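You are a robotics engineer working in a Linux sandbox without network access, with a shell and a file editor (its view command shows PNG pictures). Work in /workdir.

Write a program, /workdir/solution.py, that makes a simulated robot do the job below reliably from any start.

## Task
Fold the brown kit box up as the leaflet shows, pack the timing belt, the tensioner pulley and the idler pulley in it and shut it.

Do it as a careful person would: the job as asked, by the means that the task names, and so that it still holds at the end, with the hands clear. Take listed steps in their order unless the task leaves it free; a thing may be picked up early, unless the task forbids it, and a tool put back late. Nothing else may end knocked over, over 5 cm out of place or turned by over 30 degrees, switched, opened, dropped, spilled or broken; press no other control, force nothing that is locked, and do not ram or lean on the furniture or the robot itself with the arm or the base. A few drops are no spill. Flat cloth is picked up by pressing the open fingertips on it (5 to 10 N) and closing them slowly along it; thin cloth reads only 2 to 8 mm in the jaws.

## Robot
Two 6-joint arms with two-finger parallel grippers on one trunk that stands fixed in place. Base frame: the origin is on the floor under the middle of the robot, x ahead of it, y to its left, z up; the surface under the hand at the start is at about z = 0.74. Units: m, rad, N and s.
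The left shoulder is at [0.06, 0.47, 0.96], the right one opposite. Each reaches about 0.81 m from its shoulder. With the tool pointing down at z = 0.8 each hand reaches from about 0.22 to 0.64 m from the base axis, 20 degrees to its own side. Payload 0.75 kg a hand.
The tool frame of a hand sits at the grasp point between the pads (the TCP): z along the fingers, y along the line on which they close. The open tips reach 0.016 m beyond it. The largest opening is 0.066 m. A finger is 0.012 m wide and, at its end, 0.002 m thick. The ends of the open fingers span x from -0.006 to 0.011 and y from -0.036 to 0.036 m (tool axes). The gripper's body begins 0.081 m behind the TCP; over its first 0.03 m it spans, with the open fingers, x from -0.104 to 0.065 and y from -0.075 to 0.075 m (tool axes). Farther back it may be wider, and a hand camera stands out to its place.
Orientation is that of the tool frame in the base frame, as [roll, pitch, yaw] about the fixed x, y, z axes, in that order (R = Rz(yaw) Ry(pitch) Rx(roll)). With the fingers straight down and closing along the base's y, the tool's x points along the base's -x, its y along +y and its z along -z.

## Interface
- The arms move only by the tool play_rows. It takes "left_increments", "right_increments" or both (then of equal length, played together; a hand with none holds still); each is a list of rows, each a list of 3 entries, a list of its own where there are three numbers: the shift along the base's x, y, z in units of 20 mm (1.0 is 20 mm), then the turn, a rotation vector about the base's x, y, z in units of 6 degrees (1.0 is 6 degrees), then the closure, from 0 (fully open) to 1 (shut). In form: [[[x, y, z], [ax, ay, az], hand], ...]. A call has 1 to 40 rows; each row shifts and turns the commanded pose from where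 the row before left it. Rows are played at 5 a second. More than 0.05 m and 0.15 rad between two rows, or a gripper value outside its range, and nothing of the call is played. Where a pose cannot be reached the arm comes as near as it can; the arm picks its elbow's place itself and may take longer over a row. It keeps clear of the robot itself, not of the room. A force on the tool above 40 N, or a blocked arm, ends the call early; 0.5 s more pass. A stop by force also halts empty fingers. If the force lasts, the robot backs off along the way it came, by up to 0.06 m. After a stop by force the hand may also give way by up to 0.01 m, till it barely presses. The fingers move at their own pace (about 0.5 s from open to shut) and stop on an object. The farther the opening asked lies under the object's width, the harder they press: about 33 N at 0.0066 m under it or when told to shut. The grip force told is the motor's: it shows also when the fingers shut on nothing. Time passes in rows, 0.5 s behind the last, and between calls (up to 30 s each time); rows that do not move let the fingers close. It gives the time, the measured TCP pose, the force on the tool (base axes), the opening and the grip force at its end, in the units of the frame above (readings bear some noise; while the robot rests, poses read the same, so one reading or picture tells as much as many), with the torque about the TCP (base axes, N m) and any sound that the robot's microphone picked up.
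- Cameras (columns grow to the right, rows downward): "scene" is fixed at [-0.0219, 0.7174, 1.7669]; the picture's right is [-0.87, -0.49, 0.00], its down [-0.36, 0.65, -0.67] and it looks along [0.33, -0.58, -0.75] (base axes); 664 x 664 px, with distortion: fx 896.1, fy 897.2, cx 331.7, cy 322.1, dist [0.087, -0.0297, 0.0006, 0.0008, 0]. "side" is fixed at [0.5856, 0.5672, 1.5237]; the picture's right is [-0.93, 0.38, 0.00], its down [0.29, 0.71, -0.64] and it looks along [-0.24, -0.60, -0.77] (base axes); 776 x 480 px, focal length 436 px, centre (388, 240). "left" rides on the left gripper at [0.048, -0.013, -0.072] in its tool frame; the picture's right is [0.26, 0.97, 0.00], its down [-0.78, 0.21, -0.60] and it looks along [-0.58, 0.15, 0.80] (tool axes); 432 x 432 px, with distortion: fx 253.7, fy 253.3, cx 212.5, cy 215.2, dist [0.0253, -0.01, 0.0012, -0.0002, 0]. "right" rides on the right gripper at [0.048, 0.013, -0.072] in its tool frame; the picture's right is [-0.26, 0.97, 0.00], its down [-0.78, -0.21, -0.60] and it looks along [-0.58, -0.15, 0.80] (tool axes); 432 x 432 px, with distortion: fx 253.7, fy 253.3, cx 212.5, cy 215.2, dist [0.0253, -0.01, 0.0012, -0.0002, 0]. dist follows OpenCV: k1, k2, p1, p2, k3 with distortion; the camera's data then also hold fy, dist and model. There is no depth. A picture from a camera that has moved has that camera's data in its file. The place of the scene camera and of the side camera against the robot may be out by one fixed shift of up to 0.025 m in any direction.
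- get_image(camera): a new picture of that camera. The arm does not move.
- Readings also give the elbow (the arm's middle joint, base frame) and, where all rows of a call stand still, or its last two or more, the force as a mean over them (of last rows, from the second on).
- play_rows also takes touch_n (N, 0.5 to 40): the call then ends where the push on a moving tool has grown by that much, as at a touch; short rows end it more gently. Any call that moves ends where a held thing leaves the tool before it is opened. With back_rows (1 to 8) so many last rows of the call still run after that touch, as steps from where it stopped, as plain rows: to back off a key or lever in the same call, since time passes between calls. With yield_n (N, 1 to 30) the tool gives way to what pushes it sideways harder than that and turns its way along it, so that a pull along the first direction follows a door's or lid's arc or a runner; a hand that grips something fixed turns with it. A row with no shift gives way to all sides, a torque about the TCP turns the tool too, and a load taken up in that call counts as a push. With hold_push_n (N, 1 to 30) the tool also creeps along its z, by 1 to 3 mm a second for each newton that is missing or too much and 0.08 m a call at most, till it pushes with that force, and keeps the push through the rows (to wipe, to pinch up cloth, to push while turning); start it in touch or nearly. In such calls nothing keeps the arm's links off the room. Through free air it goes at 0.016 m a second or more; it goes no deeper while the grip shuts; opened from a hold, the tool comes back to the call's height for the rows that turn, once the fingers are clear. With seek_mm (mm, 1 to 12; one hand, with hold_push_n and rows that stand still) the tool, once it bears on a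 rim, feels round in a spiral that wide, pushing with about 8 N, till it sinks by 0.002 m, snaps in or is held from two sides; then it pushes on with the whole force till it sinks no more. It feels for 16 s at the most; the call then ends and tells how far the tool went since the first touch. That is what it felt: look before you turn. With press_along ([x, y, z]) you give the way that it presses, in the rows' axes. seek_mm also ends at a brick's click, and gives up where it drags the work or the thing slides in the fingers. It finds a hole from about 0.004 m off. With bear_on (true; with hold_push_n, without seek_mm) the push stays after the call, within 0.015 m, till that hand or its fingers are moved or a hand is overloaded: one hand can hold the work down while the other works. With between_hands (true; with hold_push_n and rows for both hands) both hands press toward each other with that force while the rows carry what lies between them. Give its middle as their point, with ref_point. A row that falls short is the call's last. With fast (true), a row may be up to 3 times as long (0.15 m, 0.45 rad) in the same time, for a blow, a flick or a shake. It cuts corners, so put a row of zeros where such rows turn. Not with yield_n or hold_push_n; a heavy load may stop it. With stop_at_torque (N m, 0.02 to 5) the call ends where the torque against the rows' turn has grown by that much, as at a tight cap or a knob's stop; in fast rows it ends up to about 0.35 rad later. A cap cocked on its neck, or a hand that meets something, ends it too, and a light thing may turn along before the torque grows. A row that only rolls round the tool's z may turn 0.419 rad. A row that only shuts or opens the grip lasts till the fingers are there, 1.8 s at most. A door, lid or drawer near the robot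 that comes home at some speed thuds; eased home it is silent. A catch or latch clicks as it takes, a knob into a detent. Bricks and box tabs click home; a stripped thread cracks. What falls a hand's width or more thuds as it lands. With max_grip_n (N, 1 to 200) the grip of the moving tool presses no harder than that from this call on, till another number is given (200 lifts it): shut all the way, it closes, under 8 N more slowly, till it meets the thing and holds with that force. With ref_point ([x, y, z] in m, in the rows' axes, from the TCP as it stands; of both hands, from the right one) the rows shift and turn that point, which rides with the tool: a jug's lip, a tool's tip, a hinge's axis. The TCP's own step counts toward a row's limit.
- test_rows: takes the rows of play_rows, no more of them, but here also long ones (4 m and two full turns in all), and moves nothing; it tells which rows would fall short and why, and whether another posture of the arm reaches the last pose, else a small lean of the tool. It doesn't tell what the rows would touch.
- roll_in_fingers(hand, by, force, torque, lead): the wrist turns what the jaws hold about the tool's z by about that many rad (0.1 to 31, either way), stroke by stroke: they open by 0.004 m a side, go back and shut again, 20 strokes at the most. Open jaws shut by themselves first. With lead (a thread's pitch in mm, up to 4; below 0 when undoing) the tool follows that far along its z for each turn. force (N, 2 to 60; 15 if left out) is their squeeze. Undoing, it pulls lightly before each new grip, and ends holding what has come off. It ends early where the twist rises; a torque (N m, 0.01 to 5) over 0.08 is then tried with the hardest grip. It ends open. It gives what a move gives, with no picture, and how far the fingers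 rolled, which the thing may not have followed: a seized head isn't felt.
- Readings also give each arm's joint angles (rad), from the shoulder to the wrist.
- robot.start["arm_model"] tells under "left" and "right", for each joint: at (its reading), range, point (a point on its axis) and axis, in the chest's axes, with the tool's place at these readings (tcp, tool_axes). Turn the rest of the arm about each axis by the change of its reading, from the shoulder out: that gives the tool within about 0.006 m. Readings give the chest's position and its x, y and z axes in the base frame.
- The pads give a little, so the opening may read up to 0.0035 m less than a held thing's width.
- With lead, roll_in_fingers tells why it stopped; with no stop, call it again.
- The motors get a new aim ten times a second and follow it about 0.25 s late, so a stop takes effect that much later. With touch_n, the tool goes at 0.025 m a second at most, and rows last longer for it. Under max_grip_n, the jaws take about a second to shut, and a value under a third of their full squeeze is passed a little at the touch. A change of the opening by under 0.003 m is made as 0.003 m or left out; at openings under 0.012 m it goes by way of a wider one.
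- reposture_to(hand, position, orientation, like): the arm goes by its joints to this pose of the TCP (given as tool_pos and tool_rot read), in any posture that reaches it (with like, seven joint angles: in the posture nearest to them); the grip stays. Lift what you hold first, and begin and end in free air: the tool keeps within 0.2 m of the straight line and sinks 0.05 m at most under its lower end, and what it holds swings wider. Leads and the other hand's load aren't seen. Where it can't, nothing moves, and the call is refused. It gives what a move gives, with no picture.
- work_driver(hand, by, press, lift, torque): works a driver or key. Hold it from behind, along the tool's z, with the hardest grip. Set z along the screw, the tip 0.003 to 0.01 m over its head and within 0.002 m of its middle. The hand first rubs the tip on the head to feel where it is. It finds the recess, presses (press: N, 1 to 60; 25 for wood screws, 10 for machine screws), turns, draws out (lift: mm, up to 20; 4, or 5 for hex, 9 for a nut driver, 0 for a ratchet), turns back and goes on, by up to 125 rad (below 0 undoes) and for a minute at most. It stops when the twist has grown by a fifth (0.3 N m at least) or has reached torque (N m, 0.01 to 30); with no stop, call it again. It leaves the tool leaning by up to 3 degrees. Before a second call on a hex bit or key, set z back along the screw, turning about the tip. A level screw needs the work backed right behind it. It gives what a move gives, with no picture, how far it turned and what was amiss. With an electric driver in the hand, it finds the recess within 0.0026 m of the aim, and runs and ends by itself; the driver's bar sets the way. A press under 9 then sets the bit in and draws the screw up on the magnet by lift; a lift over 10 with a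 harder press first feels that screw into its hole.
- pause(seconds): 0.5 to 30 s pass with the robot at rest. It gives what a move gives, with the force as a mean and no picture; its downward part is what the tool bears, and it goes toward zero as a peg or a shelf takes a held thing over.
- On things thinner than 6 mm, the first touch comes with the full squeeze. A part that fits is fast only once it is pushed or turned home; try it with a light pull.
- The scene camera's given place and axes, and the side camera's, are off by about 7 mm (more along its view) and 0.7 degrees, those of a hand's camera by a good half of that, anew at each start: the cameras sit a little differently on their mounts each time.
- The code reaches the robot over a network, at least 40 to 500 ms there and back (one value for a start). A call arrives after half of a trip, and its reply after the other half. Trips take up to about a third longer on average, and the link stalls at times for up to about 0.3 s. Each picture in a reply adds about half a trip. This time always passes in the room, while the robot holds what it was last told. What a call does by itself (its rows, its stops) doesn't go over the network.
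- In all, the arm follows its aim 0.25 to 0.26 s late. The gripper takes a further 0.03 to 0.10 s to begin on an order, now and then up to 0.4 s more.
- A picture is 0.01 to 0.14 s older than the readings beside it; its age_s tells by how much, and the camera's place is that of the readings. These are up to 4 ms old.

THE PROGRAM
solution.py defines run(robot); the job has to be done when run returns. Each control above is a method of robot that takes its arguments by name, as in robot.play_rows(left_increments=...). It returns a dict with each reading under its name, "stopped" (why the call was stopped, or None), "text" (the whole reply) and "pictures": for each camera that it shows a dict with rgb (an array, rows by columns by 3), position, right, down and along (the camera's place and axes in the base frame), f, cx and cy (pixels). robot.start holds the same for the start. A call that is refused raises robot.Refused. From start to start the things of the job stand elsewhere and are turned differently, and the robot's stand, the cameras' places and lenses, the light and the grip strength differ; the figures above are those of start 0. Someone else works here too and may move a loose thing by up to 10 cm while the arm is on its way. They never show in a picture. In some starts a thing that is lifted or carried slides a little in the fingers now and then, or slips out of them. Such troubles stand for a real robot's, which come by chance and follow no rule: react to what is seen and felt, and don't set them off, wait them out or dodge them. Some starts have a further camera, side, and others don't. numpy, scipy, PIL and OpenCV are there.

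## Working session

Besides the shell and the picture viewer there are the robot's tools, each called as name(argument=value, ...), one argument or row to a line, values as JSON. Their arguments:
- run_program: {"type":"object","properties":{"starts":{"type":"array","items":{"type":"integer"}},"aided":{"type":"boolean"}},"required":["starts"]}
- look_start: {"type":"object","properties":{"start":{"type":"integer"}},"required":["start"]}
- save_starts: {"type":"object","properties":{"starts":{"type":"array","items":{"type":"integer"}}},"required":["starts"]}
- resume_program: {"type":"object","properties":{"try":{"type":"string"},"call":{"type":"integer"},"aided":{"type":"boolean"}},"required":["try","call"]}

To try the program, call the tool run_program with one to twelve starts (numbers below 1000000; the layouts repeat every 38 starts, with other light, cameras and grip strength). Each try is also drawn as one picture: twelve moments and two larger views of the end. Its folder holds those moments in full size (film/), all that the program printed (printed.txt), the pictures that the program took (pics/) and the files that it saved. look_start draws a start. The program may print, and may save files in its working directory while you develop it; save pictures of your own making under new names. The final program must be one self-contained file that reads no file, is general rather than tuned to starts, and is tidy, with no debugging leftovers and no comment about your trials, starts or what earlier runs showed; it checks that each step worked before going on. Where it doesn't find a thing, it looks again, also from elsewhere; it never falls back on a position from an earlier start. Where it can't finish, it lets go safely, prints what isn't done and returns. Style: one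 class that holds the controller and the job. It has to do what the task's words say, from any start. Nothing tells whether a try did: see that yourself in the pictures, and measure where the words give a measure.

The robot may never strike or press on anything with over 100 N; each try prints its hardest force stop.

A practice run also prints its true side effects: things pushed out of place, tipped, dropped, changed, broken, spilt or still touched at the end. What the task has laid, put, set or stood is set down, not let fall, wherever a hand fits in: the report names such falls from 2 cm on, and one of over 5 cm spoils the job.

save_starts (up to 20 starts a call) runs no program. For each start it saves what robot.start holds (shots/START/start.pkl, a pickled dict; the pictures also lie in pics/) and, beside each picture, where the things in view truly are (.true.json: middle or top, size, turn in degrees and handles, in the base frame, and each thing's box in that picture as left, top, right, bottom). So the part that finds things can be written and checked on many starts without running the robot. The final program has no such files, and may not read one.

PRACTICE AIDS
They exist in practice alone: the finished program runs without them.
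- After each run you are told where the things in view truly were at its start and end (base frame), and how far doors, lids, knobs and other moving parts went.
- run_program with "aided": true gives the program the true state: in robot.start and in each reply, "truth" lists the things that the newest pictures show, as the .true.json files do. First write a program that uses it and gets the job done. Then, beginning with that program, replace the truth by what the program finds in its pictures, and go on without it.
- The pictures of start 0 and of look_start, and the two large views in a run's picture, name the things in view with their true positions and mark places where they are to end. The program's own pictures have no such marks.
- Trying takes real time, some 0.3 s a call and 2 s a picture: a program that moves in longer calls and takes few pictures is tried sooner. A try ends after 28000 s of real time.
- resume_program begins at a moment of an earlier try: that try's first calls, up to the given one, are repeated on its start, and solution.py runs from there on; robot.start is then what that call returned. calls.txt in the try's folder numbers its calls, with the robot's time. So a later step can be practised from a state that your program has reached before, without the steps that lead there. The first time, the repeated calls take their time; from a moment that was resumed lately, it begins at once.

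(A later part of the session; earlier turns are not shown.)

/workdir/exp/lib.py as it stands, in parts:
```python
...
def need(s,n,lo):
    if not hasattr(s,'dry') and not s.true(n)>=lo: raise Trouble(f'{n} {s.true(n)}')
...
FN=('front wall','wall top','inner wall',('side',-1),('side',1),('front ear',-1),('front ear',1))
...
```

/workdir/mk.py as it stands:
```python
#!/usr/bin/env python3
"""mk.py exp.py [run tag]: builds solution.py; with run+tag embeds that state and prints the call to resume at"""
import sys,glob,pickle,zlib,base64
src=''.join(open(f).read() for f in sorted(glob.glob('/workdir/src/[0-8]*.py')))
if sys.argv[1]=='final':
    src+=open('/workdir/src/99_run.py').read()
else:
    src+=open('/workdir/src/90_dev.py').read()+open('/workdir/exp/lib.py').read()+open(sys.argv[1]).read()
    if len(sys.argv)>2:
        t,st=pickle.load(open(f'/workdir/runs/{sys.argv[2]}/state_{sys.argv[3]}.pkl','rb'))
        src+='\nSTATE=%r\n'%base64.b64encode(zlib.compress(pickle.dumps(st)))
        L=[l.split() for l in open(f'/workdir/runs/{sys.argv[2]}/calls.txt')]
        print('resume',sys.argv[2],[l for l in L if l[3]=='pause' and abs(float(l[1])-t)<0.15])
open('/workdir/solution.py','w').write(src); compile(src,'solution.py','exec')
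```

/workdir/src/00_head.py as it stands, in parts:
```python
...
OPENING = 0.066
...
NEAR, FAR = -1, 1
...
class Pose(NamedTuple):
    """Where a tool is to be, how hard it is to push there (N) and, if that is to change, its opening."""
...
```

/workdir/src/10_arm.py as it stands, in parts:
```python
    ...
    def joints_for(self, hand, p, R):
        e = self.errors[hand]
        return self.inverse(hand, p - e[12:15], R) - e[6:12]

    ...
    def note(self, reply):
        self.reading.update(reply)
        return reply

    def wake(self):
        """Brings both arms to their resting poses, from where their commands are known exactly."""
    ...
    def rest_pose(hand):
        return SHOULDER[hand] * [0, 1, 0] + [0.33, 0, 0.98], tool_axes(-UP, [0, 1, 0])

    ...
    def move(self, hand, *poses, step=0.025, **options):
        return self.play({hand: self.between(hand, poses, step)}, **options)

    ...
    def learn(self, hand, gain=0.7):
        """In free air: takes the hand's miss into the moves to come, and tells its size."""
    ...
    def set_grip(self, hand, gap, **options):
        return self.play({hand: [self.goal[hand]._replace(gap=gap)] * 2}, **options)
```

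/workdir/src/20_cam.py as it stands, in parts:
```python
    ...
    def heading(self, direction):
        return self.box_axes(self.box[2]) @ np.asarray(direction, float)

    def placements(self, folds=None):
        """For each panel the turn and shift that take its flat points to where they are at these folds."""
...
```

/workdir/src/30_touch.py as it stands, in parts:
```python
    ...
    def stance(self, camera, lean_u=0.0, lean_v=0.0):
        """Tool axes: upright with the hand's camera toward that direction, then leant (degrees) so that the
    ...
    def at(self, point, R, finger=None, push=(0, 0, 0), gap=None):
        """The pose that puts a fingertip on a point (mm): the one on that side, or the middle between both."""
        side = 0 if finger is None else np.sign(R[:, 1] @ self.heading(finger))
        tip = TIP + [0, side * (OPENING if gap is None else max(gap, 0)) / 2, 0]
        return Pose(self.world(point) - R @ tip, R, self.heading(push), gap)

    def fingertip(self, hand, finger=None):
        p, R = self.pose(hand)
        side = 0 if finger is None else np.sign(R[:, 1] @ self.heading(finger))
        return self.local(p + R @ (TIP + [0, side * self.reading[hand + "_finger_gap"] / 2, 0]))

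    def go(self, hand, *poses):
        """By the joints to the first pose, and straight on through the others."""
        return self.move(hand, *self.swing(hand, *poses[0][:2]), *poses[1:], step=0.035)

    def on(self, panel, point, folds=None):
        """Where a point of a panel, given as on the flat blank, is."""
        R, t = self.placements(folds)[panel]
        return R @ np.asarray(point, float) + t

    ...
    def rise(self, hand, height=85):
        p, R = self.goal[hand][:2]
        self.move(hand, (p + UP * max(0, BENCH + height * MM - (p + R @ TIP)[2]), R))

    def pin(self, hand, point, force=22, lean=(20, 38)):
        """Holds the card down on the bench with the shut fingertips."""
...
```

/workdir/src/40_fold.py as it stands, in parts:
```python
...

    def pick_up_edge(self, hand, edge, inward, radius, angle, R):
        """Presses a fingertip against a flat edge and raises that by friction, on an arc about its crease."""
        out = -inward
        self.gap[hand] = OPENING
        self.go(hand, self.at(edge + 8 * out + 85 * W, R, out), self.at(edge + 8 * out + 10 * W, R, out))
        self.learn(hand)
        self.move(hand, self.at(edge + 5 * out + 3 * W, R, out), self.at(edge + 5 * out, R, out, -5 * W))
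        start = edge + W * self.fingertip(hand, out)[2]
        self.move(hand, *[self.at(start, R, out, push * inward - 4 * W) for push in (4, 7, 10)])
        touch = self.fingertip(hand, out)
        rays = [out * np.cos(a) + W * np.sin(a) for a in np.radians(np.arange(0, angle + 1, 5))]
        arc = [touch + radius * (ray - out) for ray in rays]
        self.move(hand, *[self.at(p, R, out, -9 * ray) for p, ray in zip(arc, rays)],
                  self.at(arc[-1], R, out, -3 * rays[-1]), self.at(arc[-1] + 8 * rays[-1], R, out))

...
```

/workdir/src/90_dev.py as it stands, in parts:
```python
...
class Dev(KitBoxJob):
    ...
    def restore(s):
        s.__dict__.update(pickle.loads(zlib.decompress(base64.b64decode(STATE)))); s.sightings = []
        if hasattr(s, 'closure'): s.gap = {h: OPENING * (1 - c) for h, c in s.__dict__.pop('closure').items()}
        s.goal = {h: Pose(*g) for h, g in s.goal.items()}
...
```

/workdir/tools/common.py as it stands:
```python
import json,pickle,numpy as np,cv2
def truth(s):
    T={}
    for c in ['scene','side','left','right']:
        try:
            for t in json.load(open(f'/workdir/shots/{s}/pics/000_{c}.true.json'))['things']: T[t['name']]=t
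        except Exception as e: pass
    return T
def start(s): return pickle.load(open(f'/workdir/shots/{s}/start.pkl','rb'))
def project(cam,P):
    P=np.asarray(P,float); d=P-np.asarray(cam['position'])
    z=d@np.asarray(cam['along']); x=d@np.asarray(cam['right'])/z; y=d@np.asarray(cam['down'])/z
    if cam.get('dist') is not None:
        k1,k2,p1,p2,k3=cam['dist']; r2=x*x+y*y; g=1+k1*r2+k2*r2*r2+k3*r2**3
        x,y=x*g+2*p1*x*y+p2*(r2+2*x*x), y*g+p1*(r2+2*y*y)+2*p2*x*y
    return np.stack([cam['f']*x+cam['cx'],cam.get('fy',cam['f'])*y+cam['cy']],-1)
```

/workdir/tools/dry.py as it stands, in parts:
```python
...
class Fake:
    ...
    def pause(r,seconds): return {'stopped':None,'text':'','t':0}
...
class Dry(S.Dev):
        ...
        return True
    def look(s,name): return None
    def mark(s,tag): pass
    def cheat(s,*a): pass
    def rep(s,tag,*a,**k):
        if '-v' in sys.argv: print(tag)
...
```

```bash
cd /workdir; cat >> exp/lib.py <<'E'
LN=('back wall','lid','flap',('wing',-1),('wing',1))
def press_crest(s,h):
    R=s.stance(-V,10,10); s.gap[h]=0; c=np.array([0,-88.5,52.])
    s.go(h,s.at(c+40*W,R),s.at(c+8*W,R)); s.learn(h)
    s.move(h,s.at(c+2*W,R),s.at(c,R,push=-10*W),s.at(c,R,push=-22*W),s.at(c,R,push=-22*W)); s.rep('crest',h,None,FN[:3]); s.move(h,s.at(c+40*W,R)); s.rep('off',h,None,FN[:3])
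def raise_back(s):
    h=s.back
    s.pick_up_edge(h,np.array([0,352.8,0.]),-V,260,40,s.stance(-U,0,-12),6); s.rep('lift',h,V,LN[:3]); need(s,'back wall',8)
    s.gap[h]=0; R=s.stance(-U,0,-40)
    P=lambda a,d=0: s.at(s.on('flap',(0,338+d,0),{'back wall':a,'lid':np.interp(a,(10,25),(0,8))}),R)
    s.move(h,P(30,50),P(4,35),P(4)); s.learn(h)
    s.move(h,*[P(a) for a in np.linspace(8,90,22)]); s.rep('90',h,None,LN[:3]); s.note(s.robot.pause(seconds=3))
    s.move(h,*[P(a) for a in np.linspace(90,38,10)],P(38,40)); s.rep('rest',h,None,LN[:3]); s.folds['back wall']=53; s.folds['lid']=1
def turn_wing(s,k,top=150,cam=1):
    h=s.back; wing=('wing',k)
    def P(a,gap=None,d=0):
        f={wing:a}; Q=s.placements(f)[wing][0]
        x=s.heading(Q@(k*U))*cam; z=s.heading(Q@(-V))
        return s.at(s.on(wing,(k*122,277+d,1.5),f),np.column_stack([x,np.cross(z,x),z]),gap=gap)
    s.gap[h]=OPENING
    s.go(h,P(0,d=90),P(0,d=35)); s.learn(h)
    s.move(h,P(0),step=0.015); s.move(h,*[P(0,g) for g in (0.05,0.035,0.02,0.01,0,0,0)]); s.rep('grip',h,None,LN); print('   gap',s.reading[h+'_finger_gap'])
    s.move(h,*[P(a) for a in np.linspace(0,top,24)]); s.rep('wing',h,None,LN)
    s.note(s.robot.pause(seconds=8))
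    s.move(h,*[P(a) for a in np.linspace(top,90,9)],P(90,0.01),P(90,0.022),P(90,d=90)); s.rep('back',h,None,LN); s.folds[wing]=90; need(s,wing,60)
def bend_flap(s,top=115):
    h=s.back; b0=s.folds['back wall']
    def P(b,a,gap=None,d=0):
        f={'back wall':b,'lid':0,'flap':a}; Q=s.placements(f)['flap'][0]
        x=s.heading(-U); z=s.heading(Q@(-V))
        return s.at(s.on('flap',(0,330+d,1.5),f),np.column_stack([x,np.cross(z,x),z]),gap=gap)
    s.gap[h]=OPENING
    s.go(h,P(b0,0,d=90),P(b0,0,d=40)); s.learn(h)
    s.move(h,P(b0,0),step=0.015); s.move(h,*[P(b0,0,g) for g in (0.05,0.035,0.02,0.01,0,0,0)]); s.rep('grip',h,None,LN); print('   gap',s.reading[h+'_finger_gap'])
    s.move(h,*[P(b0+(5-b0)*t,top*t) for t in np.linspace(0,1,25)]); s.rep('flap',h,None,LN)
    s.note(s.robot.pause(seconds=4))
    s.move(h,*[P(5+7*t,top+(70-top)*t) for t in np.linspace(0,1,7)],P(12,70,0.01),P(12,70,0.022),P(12,70,d=70)); s.rep('back',h,None,LN)
    s.folds.update({'back wall':12,'lid':0,'flap':69})
E
python3 - <<'E'
s=open('/workdir/src/40_fold.py').read()
s=s.replace("radius, angle, R):","radius, angle, R, force=9):").replace("for push in (4, 7, 10)])","for push in np.linspace(3, force + 1, 3)])").replace("-9 * ray)","-force * ray)")
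s=s.replace("np.radians(np.arange(0, angle + 1, 5))","np.radians(np.linspace(0, angle, 1 + int(angle * max(0.2, radius / 500))))")
open('/workdir/src/40_fold.py','w').write(s)
E
cat > exp/e29.py <<'E'
def experiment(s):
    s.restore(); h=s.front
    s.move(h,s.at(s.fingertip(h),s.goal[h].R)); s.set_grip(h,0.02); s.rise(h); s.rise(s.back); s.wake(); s.look('scene'); s.cheat(*FN)
    s.folds.update({'front wall':90,'wall top':90,'inner wall':90})
    press_crest(s,h); s.pin(h,(-10,20),15,(15,22)); s.mark('front'); s.cheat()
    raise_back(s); s.mark('raised'); s.cheat(*LN[:2])
    turn_wing(s,FAR,cam=-1); s.cheat(*LN[:2]); turn_wing(s,NEAR,cam=1); s.mark('wings'); s.cheat(*LN[:2]); s.look('scene')
    bend_flap(s); s.mark('bent'); s.look('scene')
E
python3 - <<'E'
s=open('/workdir/tools/dry.py').read()
s=s.replace("    def look(s,name): return None\n","    def look(s,name): return None\n    def wake(s):\n        for h in S.HANDS: s.goal[h]=S.Pose(*s.rest_pose(h)); s.aim[h]=s.joints_for(h,*s.rest_pose(h))\n")
open('/workdir/tools/dry.py','w').write(s)
E
./mk.py exp/e29.py 042_start1 pushed; python3 tools/dry.py
```

```text
resume 042_start1 [['173', '435.3', 's', 'pause']]
  ! pin:547 rbody 9@1/3 wall top
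  ! turn_wing:772 lreach -4@21/24 
  ! turn_wing:773 lreach -0@2/3 
  ! turn_wing:773 lreach -0@0/7 
   gap 0.002
  ! turn_wing:774 lreach -2@3/24 
   gap 0.002
   gap 0.002
  ! bend_flap:786 lbody -1@23/25 flap
  ! bend_flap:788 lbody -1@0/12 flap
calls 31 rows 389
```

```bash
cd /workdir; sed -i "s/s.mark('raised'); s.cheat(\*LN\[:2\])/s.mark('raised'); s.cheat(); s.folds['back wall']=47/; s/turn_wing(s,FAR,cam=-1); s.cheat(\*LN\[:2\]);/turn_wing(s,FAR,cam=-1); s.cheat();/" exp/e29.py; ./mk.py exp/e29.py 042_start1 pushed; python3 tools/dry.py | grep '!'
```

```text
resume 042_start1 [['173', '435.3', 's', 'pause']]
  ! pin:547 rbody 9@1/3 wall top
  ! bend_flap:786 lbody -1@21/25 flap
  ! bend_flap:788 lbody -1@2/12 flap
```

resume_program(
  try="042_start1",
  call=173,
  aided=true,
)

```text
start 1: the program ran to its end; ended at 472 s after 19 calls; force stops 0; side effects: kit box is still touched; picture: runs/043_start1/film.png
truly, at the start (base frame, m): brown kit box middle [0.435, -0.091, 0.741], turned -3.0 degrees; timing belt middle [0.381, 0.353, 0.751], turned -1.0 degrees; brown kit box inside top [0.435, -0.089, 0.743], turned -3.0 degrees; tensioner pulley middle [0.606, -0.284, 0.751], turned -124.0 degrees; idler pulley middle [0.423, -0.333, 0.751], turned -152.0 degrees; brown kit box left front ear middle [0.308, -0.201, 0.741], turned to -0.0 degrees (shut 90.0, open 0.0); brown kit box wall top middle [0.427, -0.234, 0.741], turned to -0.0 degrees (shut 90.0, open 0.0); brown kit box front wall middle [0.428, -0.207, 0.741], turned to -0.0 degrees (shut 90.0, open 0.0); brown kit box inner wall middle [0.425, -0.261, 0.741], turned to 0.0 degrees (shut 90.0, open 0.0); brown kit box left side middle [0.315, -0.084,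 0.741], turned to 0.0 degrees (shut 90.0, open 0.0); brown kit box left back ear middle [0.322, 0.031, 0.741], turned to 0.0 degrees (shut 90.0, open 0.0); brown kit box right front ear middle [0.549, -0.216, 0.741], turned to -0.0 degrees (shut 90.0, open 0.0); brown kit box left lid wing middle [0.339, 0.145, 0.741], turned to 0.0 degrees (shut 90.0, open 0.0); brown kit box right side middle [0.556, -0.098, 0.741], turned to 0.0 degrees (shut 90.0, open 0.0); brown kit box back wall middle [0.442, 0.024, 0.741], turned to -0.0 degrees (shut 90.0, open 0.0); brown kit box lid middle [0.449, 0.135, 0.741], turned to 0.0 degrees (shut 90.0, open 0.0)
truly, at the end (base frame, m): brown kit box middle [0.436, -0.084, 0.741], turned -6.0 degrees; timing belt middle [0.381, 0.353, 0.751], turned -1.0 degrees; brown kit box inside top [0.436, -0.082, 0.743], turned -6.0 degrees; tensioner pulley middle [0.606, -0.284, 0.751], turned -124.0 degrees; idler pulley middle [0.423, -0.333, 0.751], turned -152.0 degrees; brown kit box left side middle [0.34, -0.074, 0.766], turned to 90.6 degrees (shut 90.0, open 0.0); brown kit box left back ear middle [0.376, 0.018, 0.765], turned to 75.9 degrees (shut 90.0, open 0.0); brown kit box back wall middle [0.448, 0.031, 0.741], turned to 0.0 degrees (shut 90.0, open 0.0); brown kit box inner wall middle [0.427, -0.168, 0.767], turned to 98.2 degrees (shut 90.0, open 0.0); brown kit box right back ear middle [0.514, -0.002, 0.765], turned to 85.8 degrees (shut 90.0, open 0.0); brown kit box right side middle [0.532, -0.094, 0.766], turned to 90.6 degrees (shut 90.0, open 0.0); brown kit box front wall middle [0.426, -0.175, 0.766], turned to 89.5 degrees (shut 90.0, open 0.0); brown kit box wall top middle [0.427, -0.172, 0.79], turned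 to 80.8 degrees (shut 90.0, open 0.0); brown kit box lid middle [0.46, 0.141, 0.742], turned to -0.0 degrees (shut 90.0, open 0.0); brown kit box lid flap middle [0.471, 0.246, 0.742], turned to 0.0 degrees (shut 90.0, open 0.0); brown kit box right lid wing middle [0.57, 0.133, 0.742], turned to 0.0 degrees (shut 90.0, open 0.0)
truly, parts that move: brown kit box left front ear turns from 90 (shut) to 0 (open) degrees: -0 at the start, -0 to -0 on the way, -0 at the end; brown kit box wall top turns from 90 (shut) to 0 (open) degrees: -0 at the start, -0 to 80.8 on the way, 80.8 at the end; brown kit box front wall turns from 90 (shut) to 0 (open) degrees: -0 at the start, -0 to 90.5 on the way, 89.5 at the end; brown kit box inner wall turns from 90 (shut) to 0 (open) degrees: 0 at the start, 0 to 111 on the way, 98.2 at the end; brown kit box left side turns from 90 (shut) to 0 (open) degrees: 0 at the start, 0 to 90.6 on the way, 90.6 at the end; brown kit box left back ear turns from 90 (shut) to 0 (open) degrees: 0 at the start, 0 to 75.9 on the way, 75.9 at the end; brown kit box right front ear turns from 90 (shut) to 0 (open) degrees: -0 at the start, -0 to -0 on the way, -0 at the end; brown kit box left lid wing turns from 90 (shut) to 0 (open) degrees: 0 at the start, 0 to 0 on the way, 0 at the end
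   >> heard: click, click
crest: tip [ -1.  -90.3  50. ] e[-1.  -1.7 -2. ] F [ 3.4  3.1 25.2] box [0. 0. 2.] 1 t0 | 89.5 80.7 98.4
off: tip [ -0.4 -89.1  92.3] e[-0.5 -0.6  0.3] F [ 2.2  0.9 -1.4] box [-3. -3.  2.] 1 t0 | 89.5 80.8 98.2
lift: tip [  0.9 305.7 168.4] e[ 1.6  2.8 -3.6] F [ 4.2 -2.5 -1.9] box [0. 0. 1.] 1 t0 | 0.0 -0.0 0.0
TROUBLE back wall 0.0
```

```bash
cd /workdir && ls && wc -l src/* exp/lib.py && cat src/00_head.py src/10_arm.py
```

```text
exp
mk.py
mk.sh
pics
runs
shots
solution.py
src
start0
tools
v
  125 src/00_head.py
  158 src/10_arm.py
  213 src/20_cam.py
   55 src/30_touch.py
   39 src/40_fold.py
   62 src/90_dev.py
  137 exp/lib.py
  789 total
"""Folds the kit box up, packs the belt and the two pulleys in it and shuts it."""
import re
from typing import NamedTuple

import cv2
import numpy as np
from scipy.optimize import least_squares
from scipy.spatial.transform import Rotation

HANDS = ("left", "right")
BENCH = 0.74
UP = np.array([0.0, 0.0, 1.0])
MM = 0.001

# The arms: shoulder, links, and how far each joint trails its command.
SHOULDER = {"left": np.array([0.06, 0.47, 0.96]), "right": np.array([0.06, -0.47, 0.96])}
UPPER_ARM, CRANK, FOREARM, HAND = 0.3059, 0.1974, 0.300, 0.1997
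JOINT_LAG = np.array([5.4, 2.7, 2.6, 1.3, 1.3, 3.8]) * 1e-3
JOINT_STIFFNESS = np.array([250.0, 265.0, 227.0, 40.0, 40.0, 20.0])
OPENING = 0.066
TIP = np.array([0.0025, 0.0, 0.016])

# The blank, in mm.  Box frame: u across, v from the front wall to the lid, w up.
CARD = 3.0
OUTLINE = [(0, -193.4), (90.8, -193.4), (93.8, -146.3), (93.8, -139.6), (99, -139.6), (99, -148.9),
           (132.6, -148.9), (143, -128), (143, -88.2), (144.7, -88.2), (144.7, 88.2), (143, 88.2),
           (143, 124.6), (132.8, 144.9), (94, 144.9), (105, 151), (118, 165), (132, 189), (132, 291.2),
           (92, 306.8), (92, 312.6), (87.5, 312.6), (75.8, 352.8), (0, 352.8)]
RIM = [((0, -193.4), (32, -193.4)), ((91, -191), (93.3, -151)), ((102, -148.9), (130, -148.9)),
       ((134.5, -145), (142, -130)), ((142.9, -125), (142.9, -92)), ((144.7, -85), (144.7, 85)),
       ((142.9, 92), (142.9, 121)), ((142, 126.5), (134.5, 141.5)), ((130, 144.9), (103, 144.9)),
       ((132, 192), (132, 289)), ((130, 292), (96, 305.3)), ((86.5, 316), (76.5, 350.5)),
       ((72, 352.8), (0, 352.8))]


U, V, W = np.eye(3)
NEAR, FAR = -1, 1


def panel_table():
    """For each panel: the one it hangs on, a point of its crease, the way out from there, its corners when flat."""
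    def both(*half):
        return [*half, *((-u, v) for u, v in half[::-1])]

    panels = {"base": (None, (0, 0), (0, 0), both((96.5, -91.6), (96.5, 91.6))),
              "front wall": ("base", (0, -91.6), (0, -1), both((98, -139.6), (98, -91.6))),
              "wall top": ("front wall", (0, -139.6), (0, -1), both((93.8, -146.3), (93.8, -139.6))),
              "inner wall": ("wall top", (0, -146.3), (0, -1), both((90.8, -193.4), (93.8, -146.3))),
              "back wall": ("base", (0, 91.6), (0, 1), both((98, 91.6), (98, 139.6))),
              "lid": ("back wall", (0, 139.6), (0, 1), both((92, 139.6), (92, 312.6))),
              "flap": ("lid", (0, 312.6), (0, 1), both((87.5, 312.6), (75.8, 352.8)))}
    for s in (NEAR, FAR):
        for name, parent, crease, out, corners in (
                ("side", "base", (96.5, 0), (1, 0), [(96.5, -88.2), (144.7, -88.2), (144.7, 88.2), (96.5, 88.2)]),
                ("front ear", ("side", s), (121, -88.2), (0, -1),
                 [(99, -148.9), (132.6, -148.9), (143, -128), (143, -88.2), (99, -88.2)]),
                ("back ear", ("side", s), (121, 88.2), (0, 1),
                 [(99, 88.2), (143, 88.2), (143, 124.6), (132.8, 144.9), (99, 144.9)]),
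                ("wing", "lid", (92, 226), (1, 0), [(92, 145), (105, 151), (118, 165), (132, 189), (132, 291.2), (92, 306.8)])):
            panels[name, s] = (parent, (s * crease[0], crease[1]), (s * out[0], out[1]),
                               [(s * u, v) for u, v in corners][::s])
    return {name: (parent, np.array([*crease, CARD / 2]), np.array([*out, 0.0]), np.array(corners))
            for name, (parent, crease, out, corners) in panels.items()}


PANELS = panel_table()


def unit(v):
    v = np.asarray(v, float)
    return v / np.linalg.norm(v)


def turn(rotvec):
    return cv2.Rodrigues(np.asarray(rotvec, float))[0]


def rotvec(R):
    return Rotation.from_matrix(R).as_rotvec()


def rot_z(a):
    c, s = np.cos(a), np.sin(a)
    return np.array([[c, -s, 0], [s, c, 0], [0, 0, 1.0]])


def rot_y(a):
    c, s = np.cos(a), np.sin(a)
    return np.array([[c, 0, s], [0, 1.0, 0], [-s, 0, c]])


def tool_axes(fingers, closing):
    """The tool's orientation, from the way that its fingers point and the line on which they close."""
    z = unit(fingers)
    y = unit(np.asarray(closing, float) - z * (z @ closing))
    return np.column_stack([np.cross(y, z), y, z])


class Pose(NamedTuple):
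    """Where a tool is to be, how hard it is to push there (N) and, if that is to change, its opening."""
    p: np.ndarray
    R: np.ndarray
    push: np.ndarray = np.zeros(3)
    gap: float = None

    def shifted(self, by):
        return Pose(self.p + by, self.R)


class Trouble(Exception):
    """A step didn't work."""


class KitBoxJob:
    def __init__(self, robot):
        self.robot = robot
        self.reading = dict(robot.start)
        self.command, self.goal, self.aim, self.slack, self.trim = {}, {}, {}, {}, {}
        self.gap, self.unsure = {h: OPENING for h in HANDS}, set()
        self.fixed = [c for c in ("scene", "side") if c in robot.start["pictures"]]
        self.errors = {c: np.zeros(15 if c in HANDS else 6) for c in (*HANDS, *self.fixed)}
        self.box = None
        self.sense, self.front, self.back = 1, "right", "left"
        self.folds = {name: 0.0 for name in PANELS}
        self.sightings = []

    # ---------------------------------------------------------------- kinematics

    @staticmethod
    def forward(hand, q):
        upper = rot_z(q[0]) @ rot_y(q[1] + CRANK)
        fore = rot_z(q[0]) @ rot_y(q[1] + q[2])
        R = fore @ rot_z(q[3]) @ rot_y(q[4]) @ rot_z(q[5])
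        return SHOULDER[hand] + upper[:, 2] * UPPER_ARM + fore[:, 2] * FOREARM + R[:, 2] * HAND, R

    @staticmethod
    def inverse(hand, p, R):
        """The joint angles for a pose; the arm points at a wrist place that it cannot reach."""
        w = p - R[:, 2] * HAND - SHOULDER[hand]
        bend = np.arccos(np.clip((w @ w - UPPER_ARM ** 2 - FOREARM ** 2) / (2 * UPPER_ARM * FOREARM), -1, 1))
        waist = np.arctan2(w[1], w[0])
        lean = (np.arctan2(np.hypot(w[0], w[1]), w[2])
                - np.arctan2(FOREARM * np.sin(bend), UPPER_ARM + FOREARM * np.cos(bend)))
        M = (rot_z(waist) @ rot_y(lean + bend)).T @ R
        return np.array([waist, lean - CRANK, bend + CRANK, np.arctan2(M[1, 2], M[0, 2]),
                         np.arccos(np.clip(M[2, 2], -1, 1)), np.arctan2(M[2, 1], -M[2, 0])])

    def jacobian(self, hand, q):
        p = self.forward(hand, q)[0]
        return np.column_stack([(self.forward(hand, q + d)[0] - p) / 1e-5 for d in np.eye(6) * 1e-5])

    def read_pose(self, hand):
        return (np.array(self.reading[hand + "_tool_pos"]),
                Rotation.from_euler("xyz", self.reading[hand + "_tool_rot"]).as_matrix())

    def joints(self, hand):
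        return self.inverse(hand, *self.read_pose(hand))

    def corrected(self, hand, q, errors=None):
        """Where the tool truly is when its joints read q."""
        e = self.errors[hand] if errors is None else errors
        p, R = self.forward(hand, q + e[6:12])
        return p + e[12:15], R

    def pose(self, hand):
        return self.corrected(hand, self.joints(hand))

    def joints_for(self, hand, p, R):
        e = self.errors[hand]
        return self.inverse(hand, p - e[12:15], R) - e[6:12]

    # -------------------------------------------------------------------- motion

    def note(self, reply):
        self.reading.update(reply)
        return reply

    def wake(self):
        """Brings both arms to their resting poses, from where their commands are known exactly."""
        for hand in HANDS:
            p, R = self.rest_pose(hand)
            self.note(self.robot.reposture_to(hand=hand, position=p.tolist(),
                                              orientation=Rotation.from_matrix(R).as_euler("xyz").tolist()))
            self.command[hand], self.goal[hand], self.aim[hand] = (p, R), Pose(*self.pose(hand)), self.joints(hand)
            self.slack[hand], self.trim[hand] = np.zeros(6), np.zeros(3)

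    @staticmethod
    def rest_pose(hand):
        return SHOULDER[hand] * [0, 1, 0] + [0.33, 0, 0.98], tool_axes(-UP, [0, 1, 0])

    @staticmethod
    def sag(q):
        """How far each joint gives way to the arm's weight."""
        fore = rot_y(q[1] + q[2])
        wrist = fore @ rot_z(q[3])
        lever = np.cross(UP, (wrist @ rot_y(q[4]))[:, 2])
        return 1e-3 * np.array([0, 17.3 * np.sin(q[1] + CRANK) + 9.7 * fore[0, 2] + 2.8 * lever[1], 11.3 * fore[0, 2],
                                6.5 * lever @ fore[:, 2], 3.9 * lever @ wrist[:, 1], 0])

    def command_for(self, hand, pose):
        """What to command for a pose, against sag and friction and to push as hard as it says."""
        q = self.joints_for(hand, pose.p + self.trim[hand], pose.R)
        self.slack[hand] = np.clip(self.slack[hand] + (q - self.aim[hand]) / 0.001, -1, 1)
        self.goal[hand], self.aim[hand] = pose._replace(gap=None), q
        self.gap[hand] = self.gap[hand] if pose.gap is None else pose.gap
        lead = self.jacobian(hand, q).T @ pose.push / JOINT_STIFFNESS - self.sag(q)
        return self.forward(hand, q + lead + self.slack[hand] * (JOINT_LAG + 0.44 * np.abs(lead)))

    def rows_for(self, ways):
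        """The rows for ways of poses, {hand: [Pose, ...]}, and for each row the index of the pose it leads to."""
        rows, index = {hand: [] for hand in ways}, []
        for i in range(max(map(len, ways.values()))):
            steps = {}
            for hand, way in ways.items():
                (p0, R0), (p, R) = self.command[hand], self.command_for(hand, way[min(i, len(way) - 1)])
                steps[hand], self.command[hand] = (p - p0, rotvec(R @ R0.T)), (p, R)
            n = 1 + int(max(max(np.linalg.norm(d) / 0.045, np.linalg.norm(w) / 0.145) for d, w in steps.values()))
            index += [i] * n
            for hand, (d, w) in steps.items():
                closure = float(np.clip(1 - self.gap[hand] / OPENING, 0, 1))
                rows[hand] += [[(d / n / 0.02).tolist(), (w / n / np.radians(6)).tolist(), closure]] * n
        return rows, index

    def play(self, ways, retries=3, **options):
        """Plays ways of poses, and goes on where card has only brushed both fingers; says whether it got there."""
        ways = {hand: [pose._replace(gap=self.gap[hand]) if pose.gap is None and i == 0 else pose
                       for i, pose in enumerate(way)] for hand, way in ways.items()}
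        rows, index = self.rows_for(ways)
        for first in range(0, len(index), 40):
            reply = self.note(self.robot.play_rows(**{h + "_increments": r[first:first + 40] for h, r in rows.items()},
                                                   **options))
            if reply["stopped"] or "out of reach" in reply["text"]:
                break
        else:
            return True
        row = re.search(r"row (\d+)", reply["text"])
        done = index[min(first + (int(row[1]) - 1 if row else 0), len(index) - 1)]
        brushed = "left the tool" in str(reply["stopped"])
        for hand in HANDS if reply["stopped"] else ways:
            self.aim[hand] = self.joints(hand)
            self.command[hand] = self.forward(hand, self.aim[hand] - self.sag(self.aim[hand]))
            self.unsure.add(hand)
        for hand in ways:
            self.goal[hand] = Pose(*self.pose(hand))
        rest = {hand: way[min(done, len(way) - 1):] for hand, way in ways.items()}
        return brushed and retries > 0 and self.play({**{h: [self.goal[h]] for h in HANDS}, **rest}, retries - 1, **options)

    def between(self, hand, poses, step):
        """The way from the hand's goal through these poses, cut into rows."""
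        p0, R0 = self.goal[hand][:2]
        way = []
        for p, R, *rest in poses:
            w = rotvec(R @ R0.T)
            n = int(max(1, np.ceil(np.linalg.norm(p - p0) / step), np.ceil(np.linalg.norm(w) / 0.12)))
            way += [Pose(p0 + (p - p0) * k / n, turn(w * k / n) @ R0, *rest) for k in range(1, n + 1)]
            p0, R0 = p, R
        return way

    def move(self, hand, *poses, step=0.025, **options):
        return self.play({hand: self.between(hand, poses, step)}, **options)

    def move_both(self, step=0.025, **ways):
        return self.play({hand: self.between(hand, way, step) for hand, way in ways.items()})

    def swing(self, hand, p, R):
        """The way to a pose by the joints, for long turns in free air."""
        start, goal = self.joints_for(hand, *self.goal[hand][:2]), self.joints_for(hand, p, R)
        n = int(np.ceil(np.abs((goal - start) / [0.05, 0.05, 0.06, 0.07, 0.07, 0.09]).max())) + 1
        return [self.corrected(hand, start + (goal - start) * k / n) for k in range(1, n + 1)]

    def learn(self, hand, gain=0.7):
        """In free air: takes the hand's miss into the moves to come, and tells its size."""
        p, R = self.pose(hand)
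        miss = self.goal[hand].p - p
        if hand in self.unsure:
            self.command[hand] = self.command[hand][0] - miss, R @ self.goal[hand].R.T @ self.command[hand][1]
            self.unsure.remove(hand)
        else:
            self.trim[hand] = np.clip(self.trim[hand] + gain * miss, -0.005, 0.005)
        return np.linalg.norm(miss)

    def set_grip(self, hand, gap, **options):
        return self.play({hand: [self.goal[hand]._replace(gap=gap)] * 2}, **options)
```

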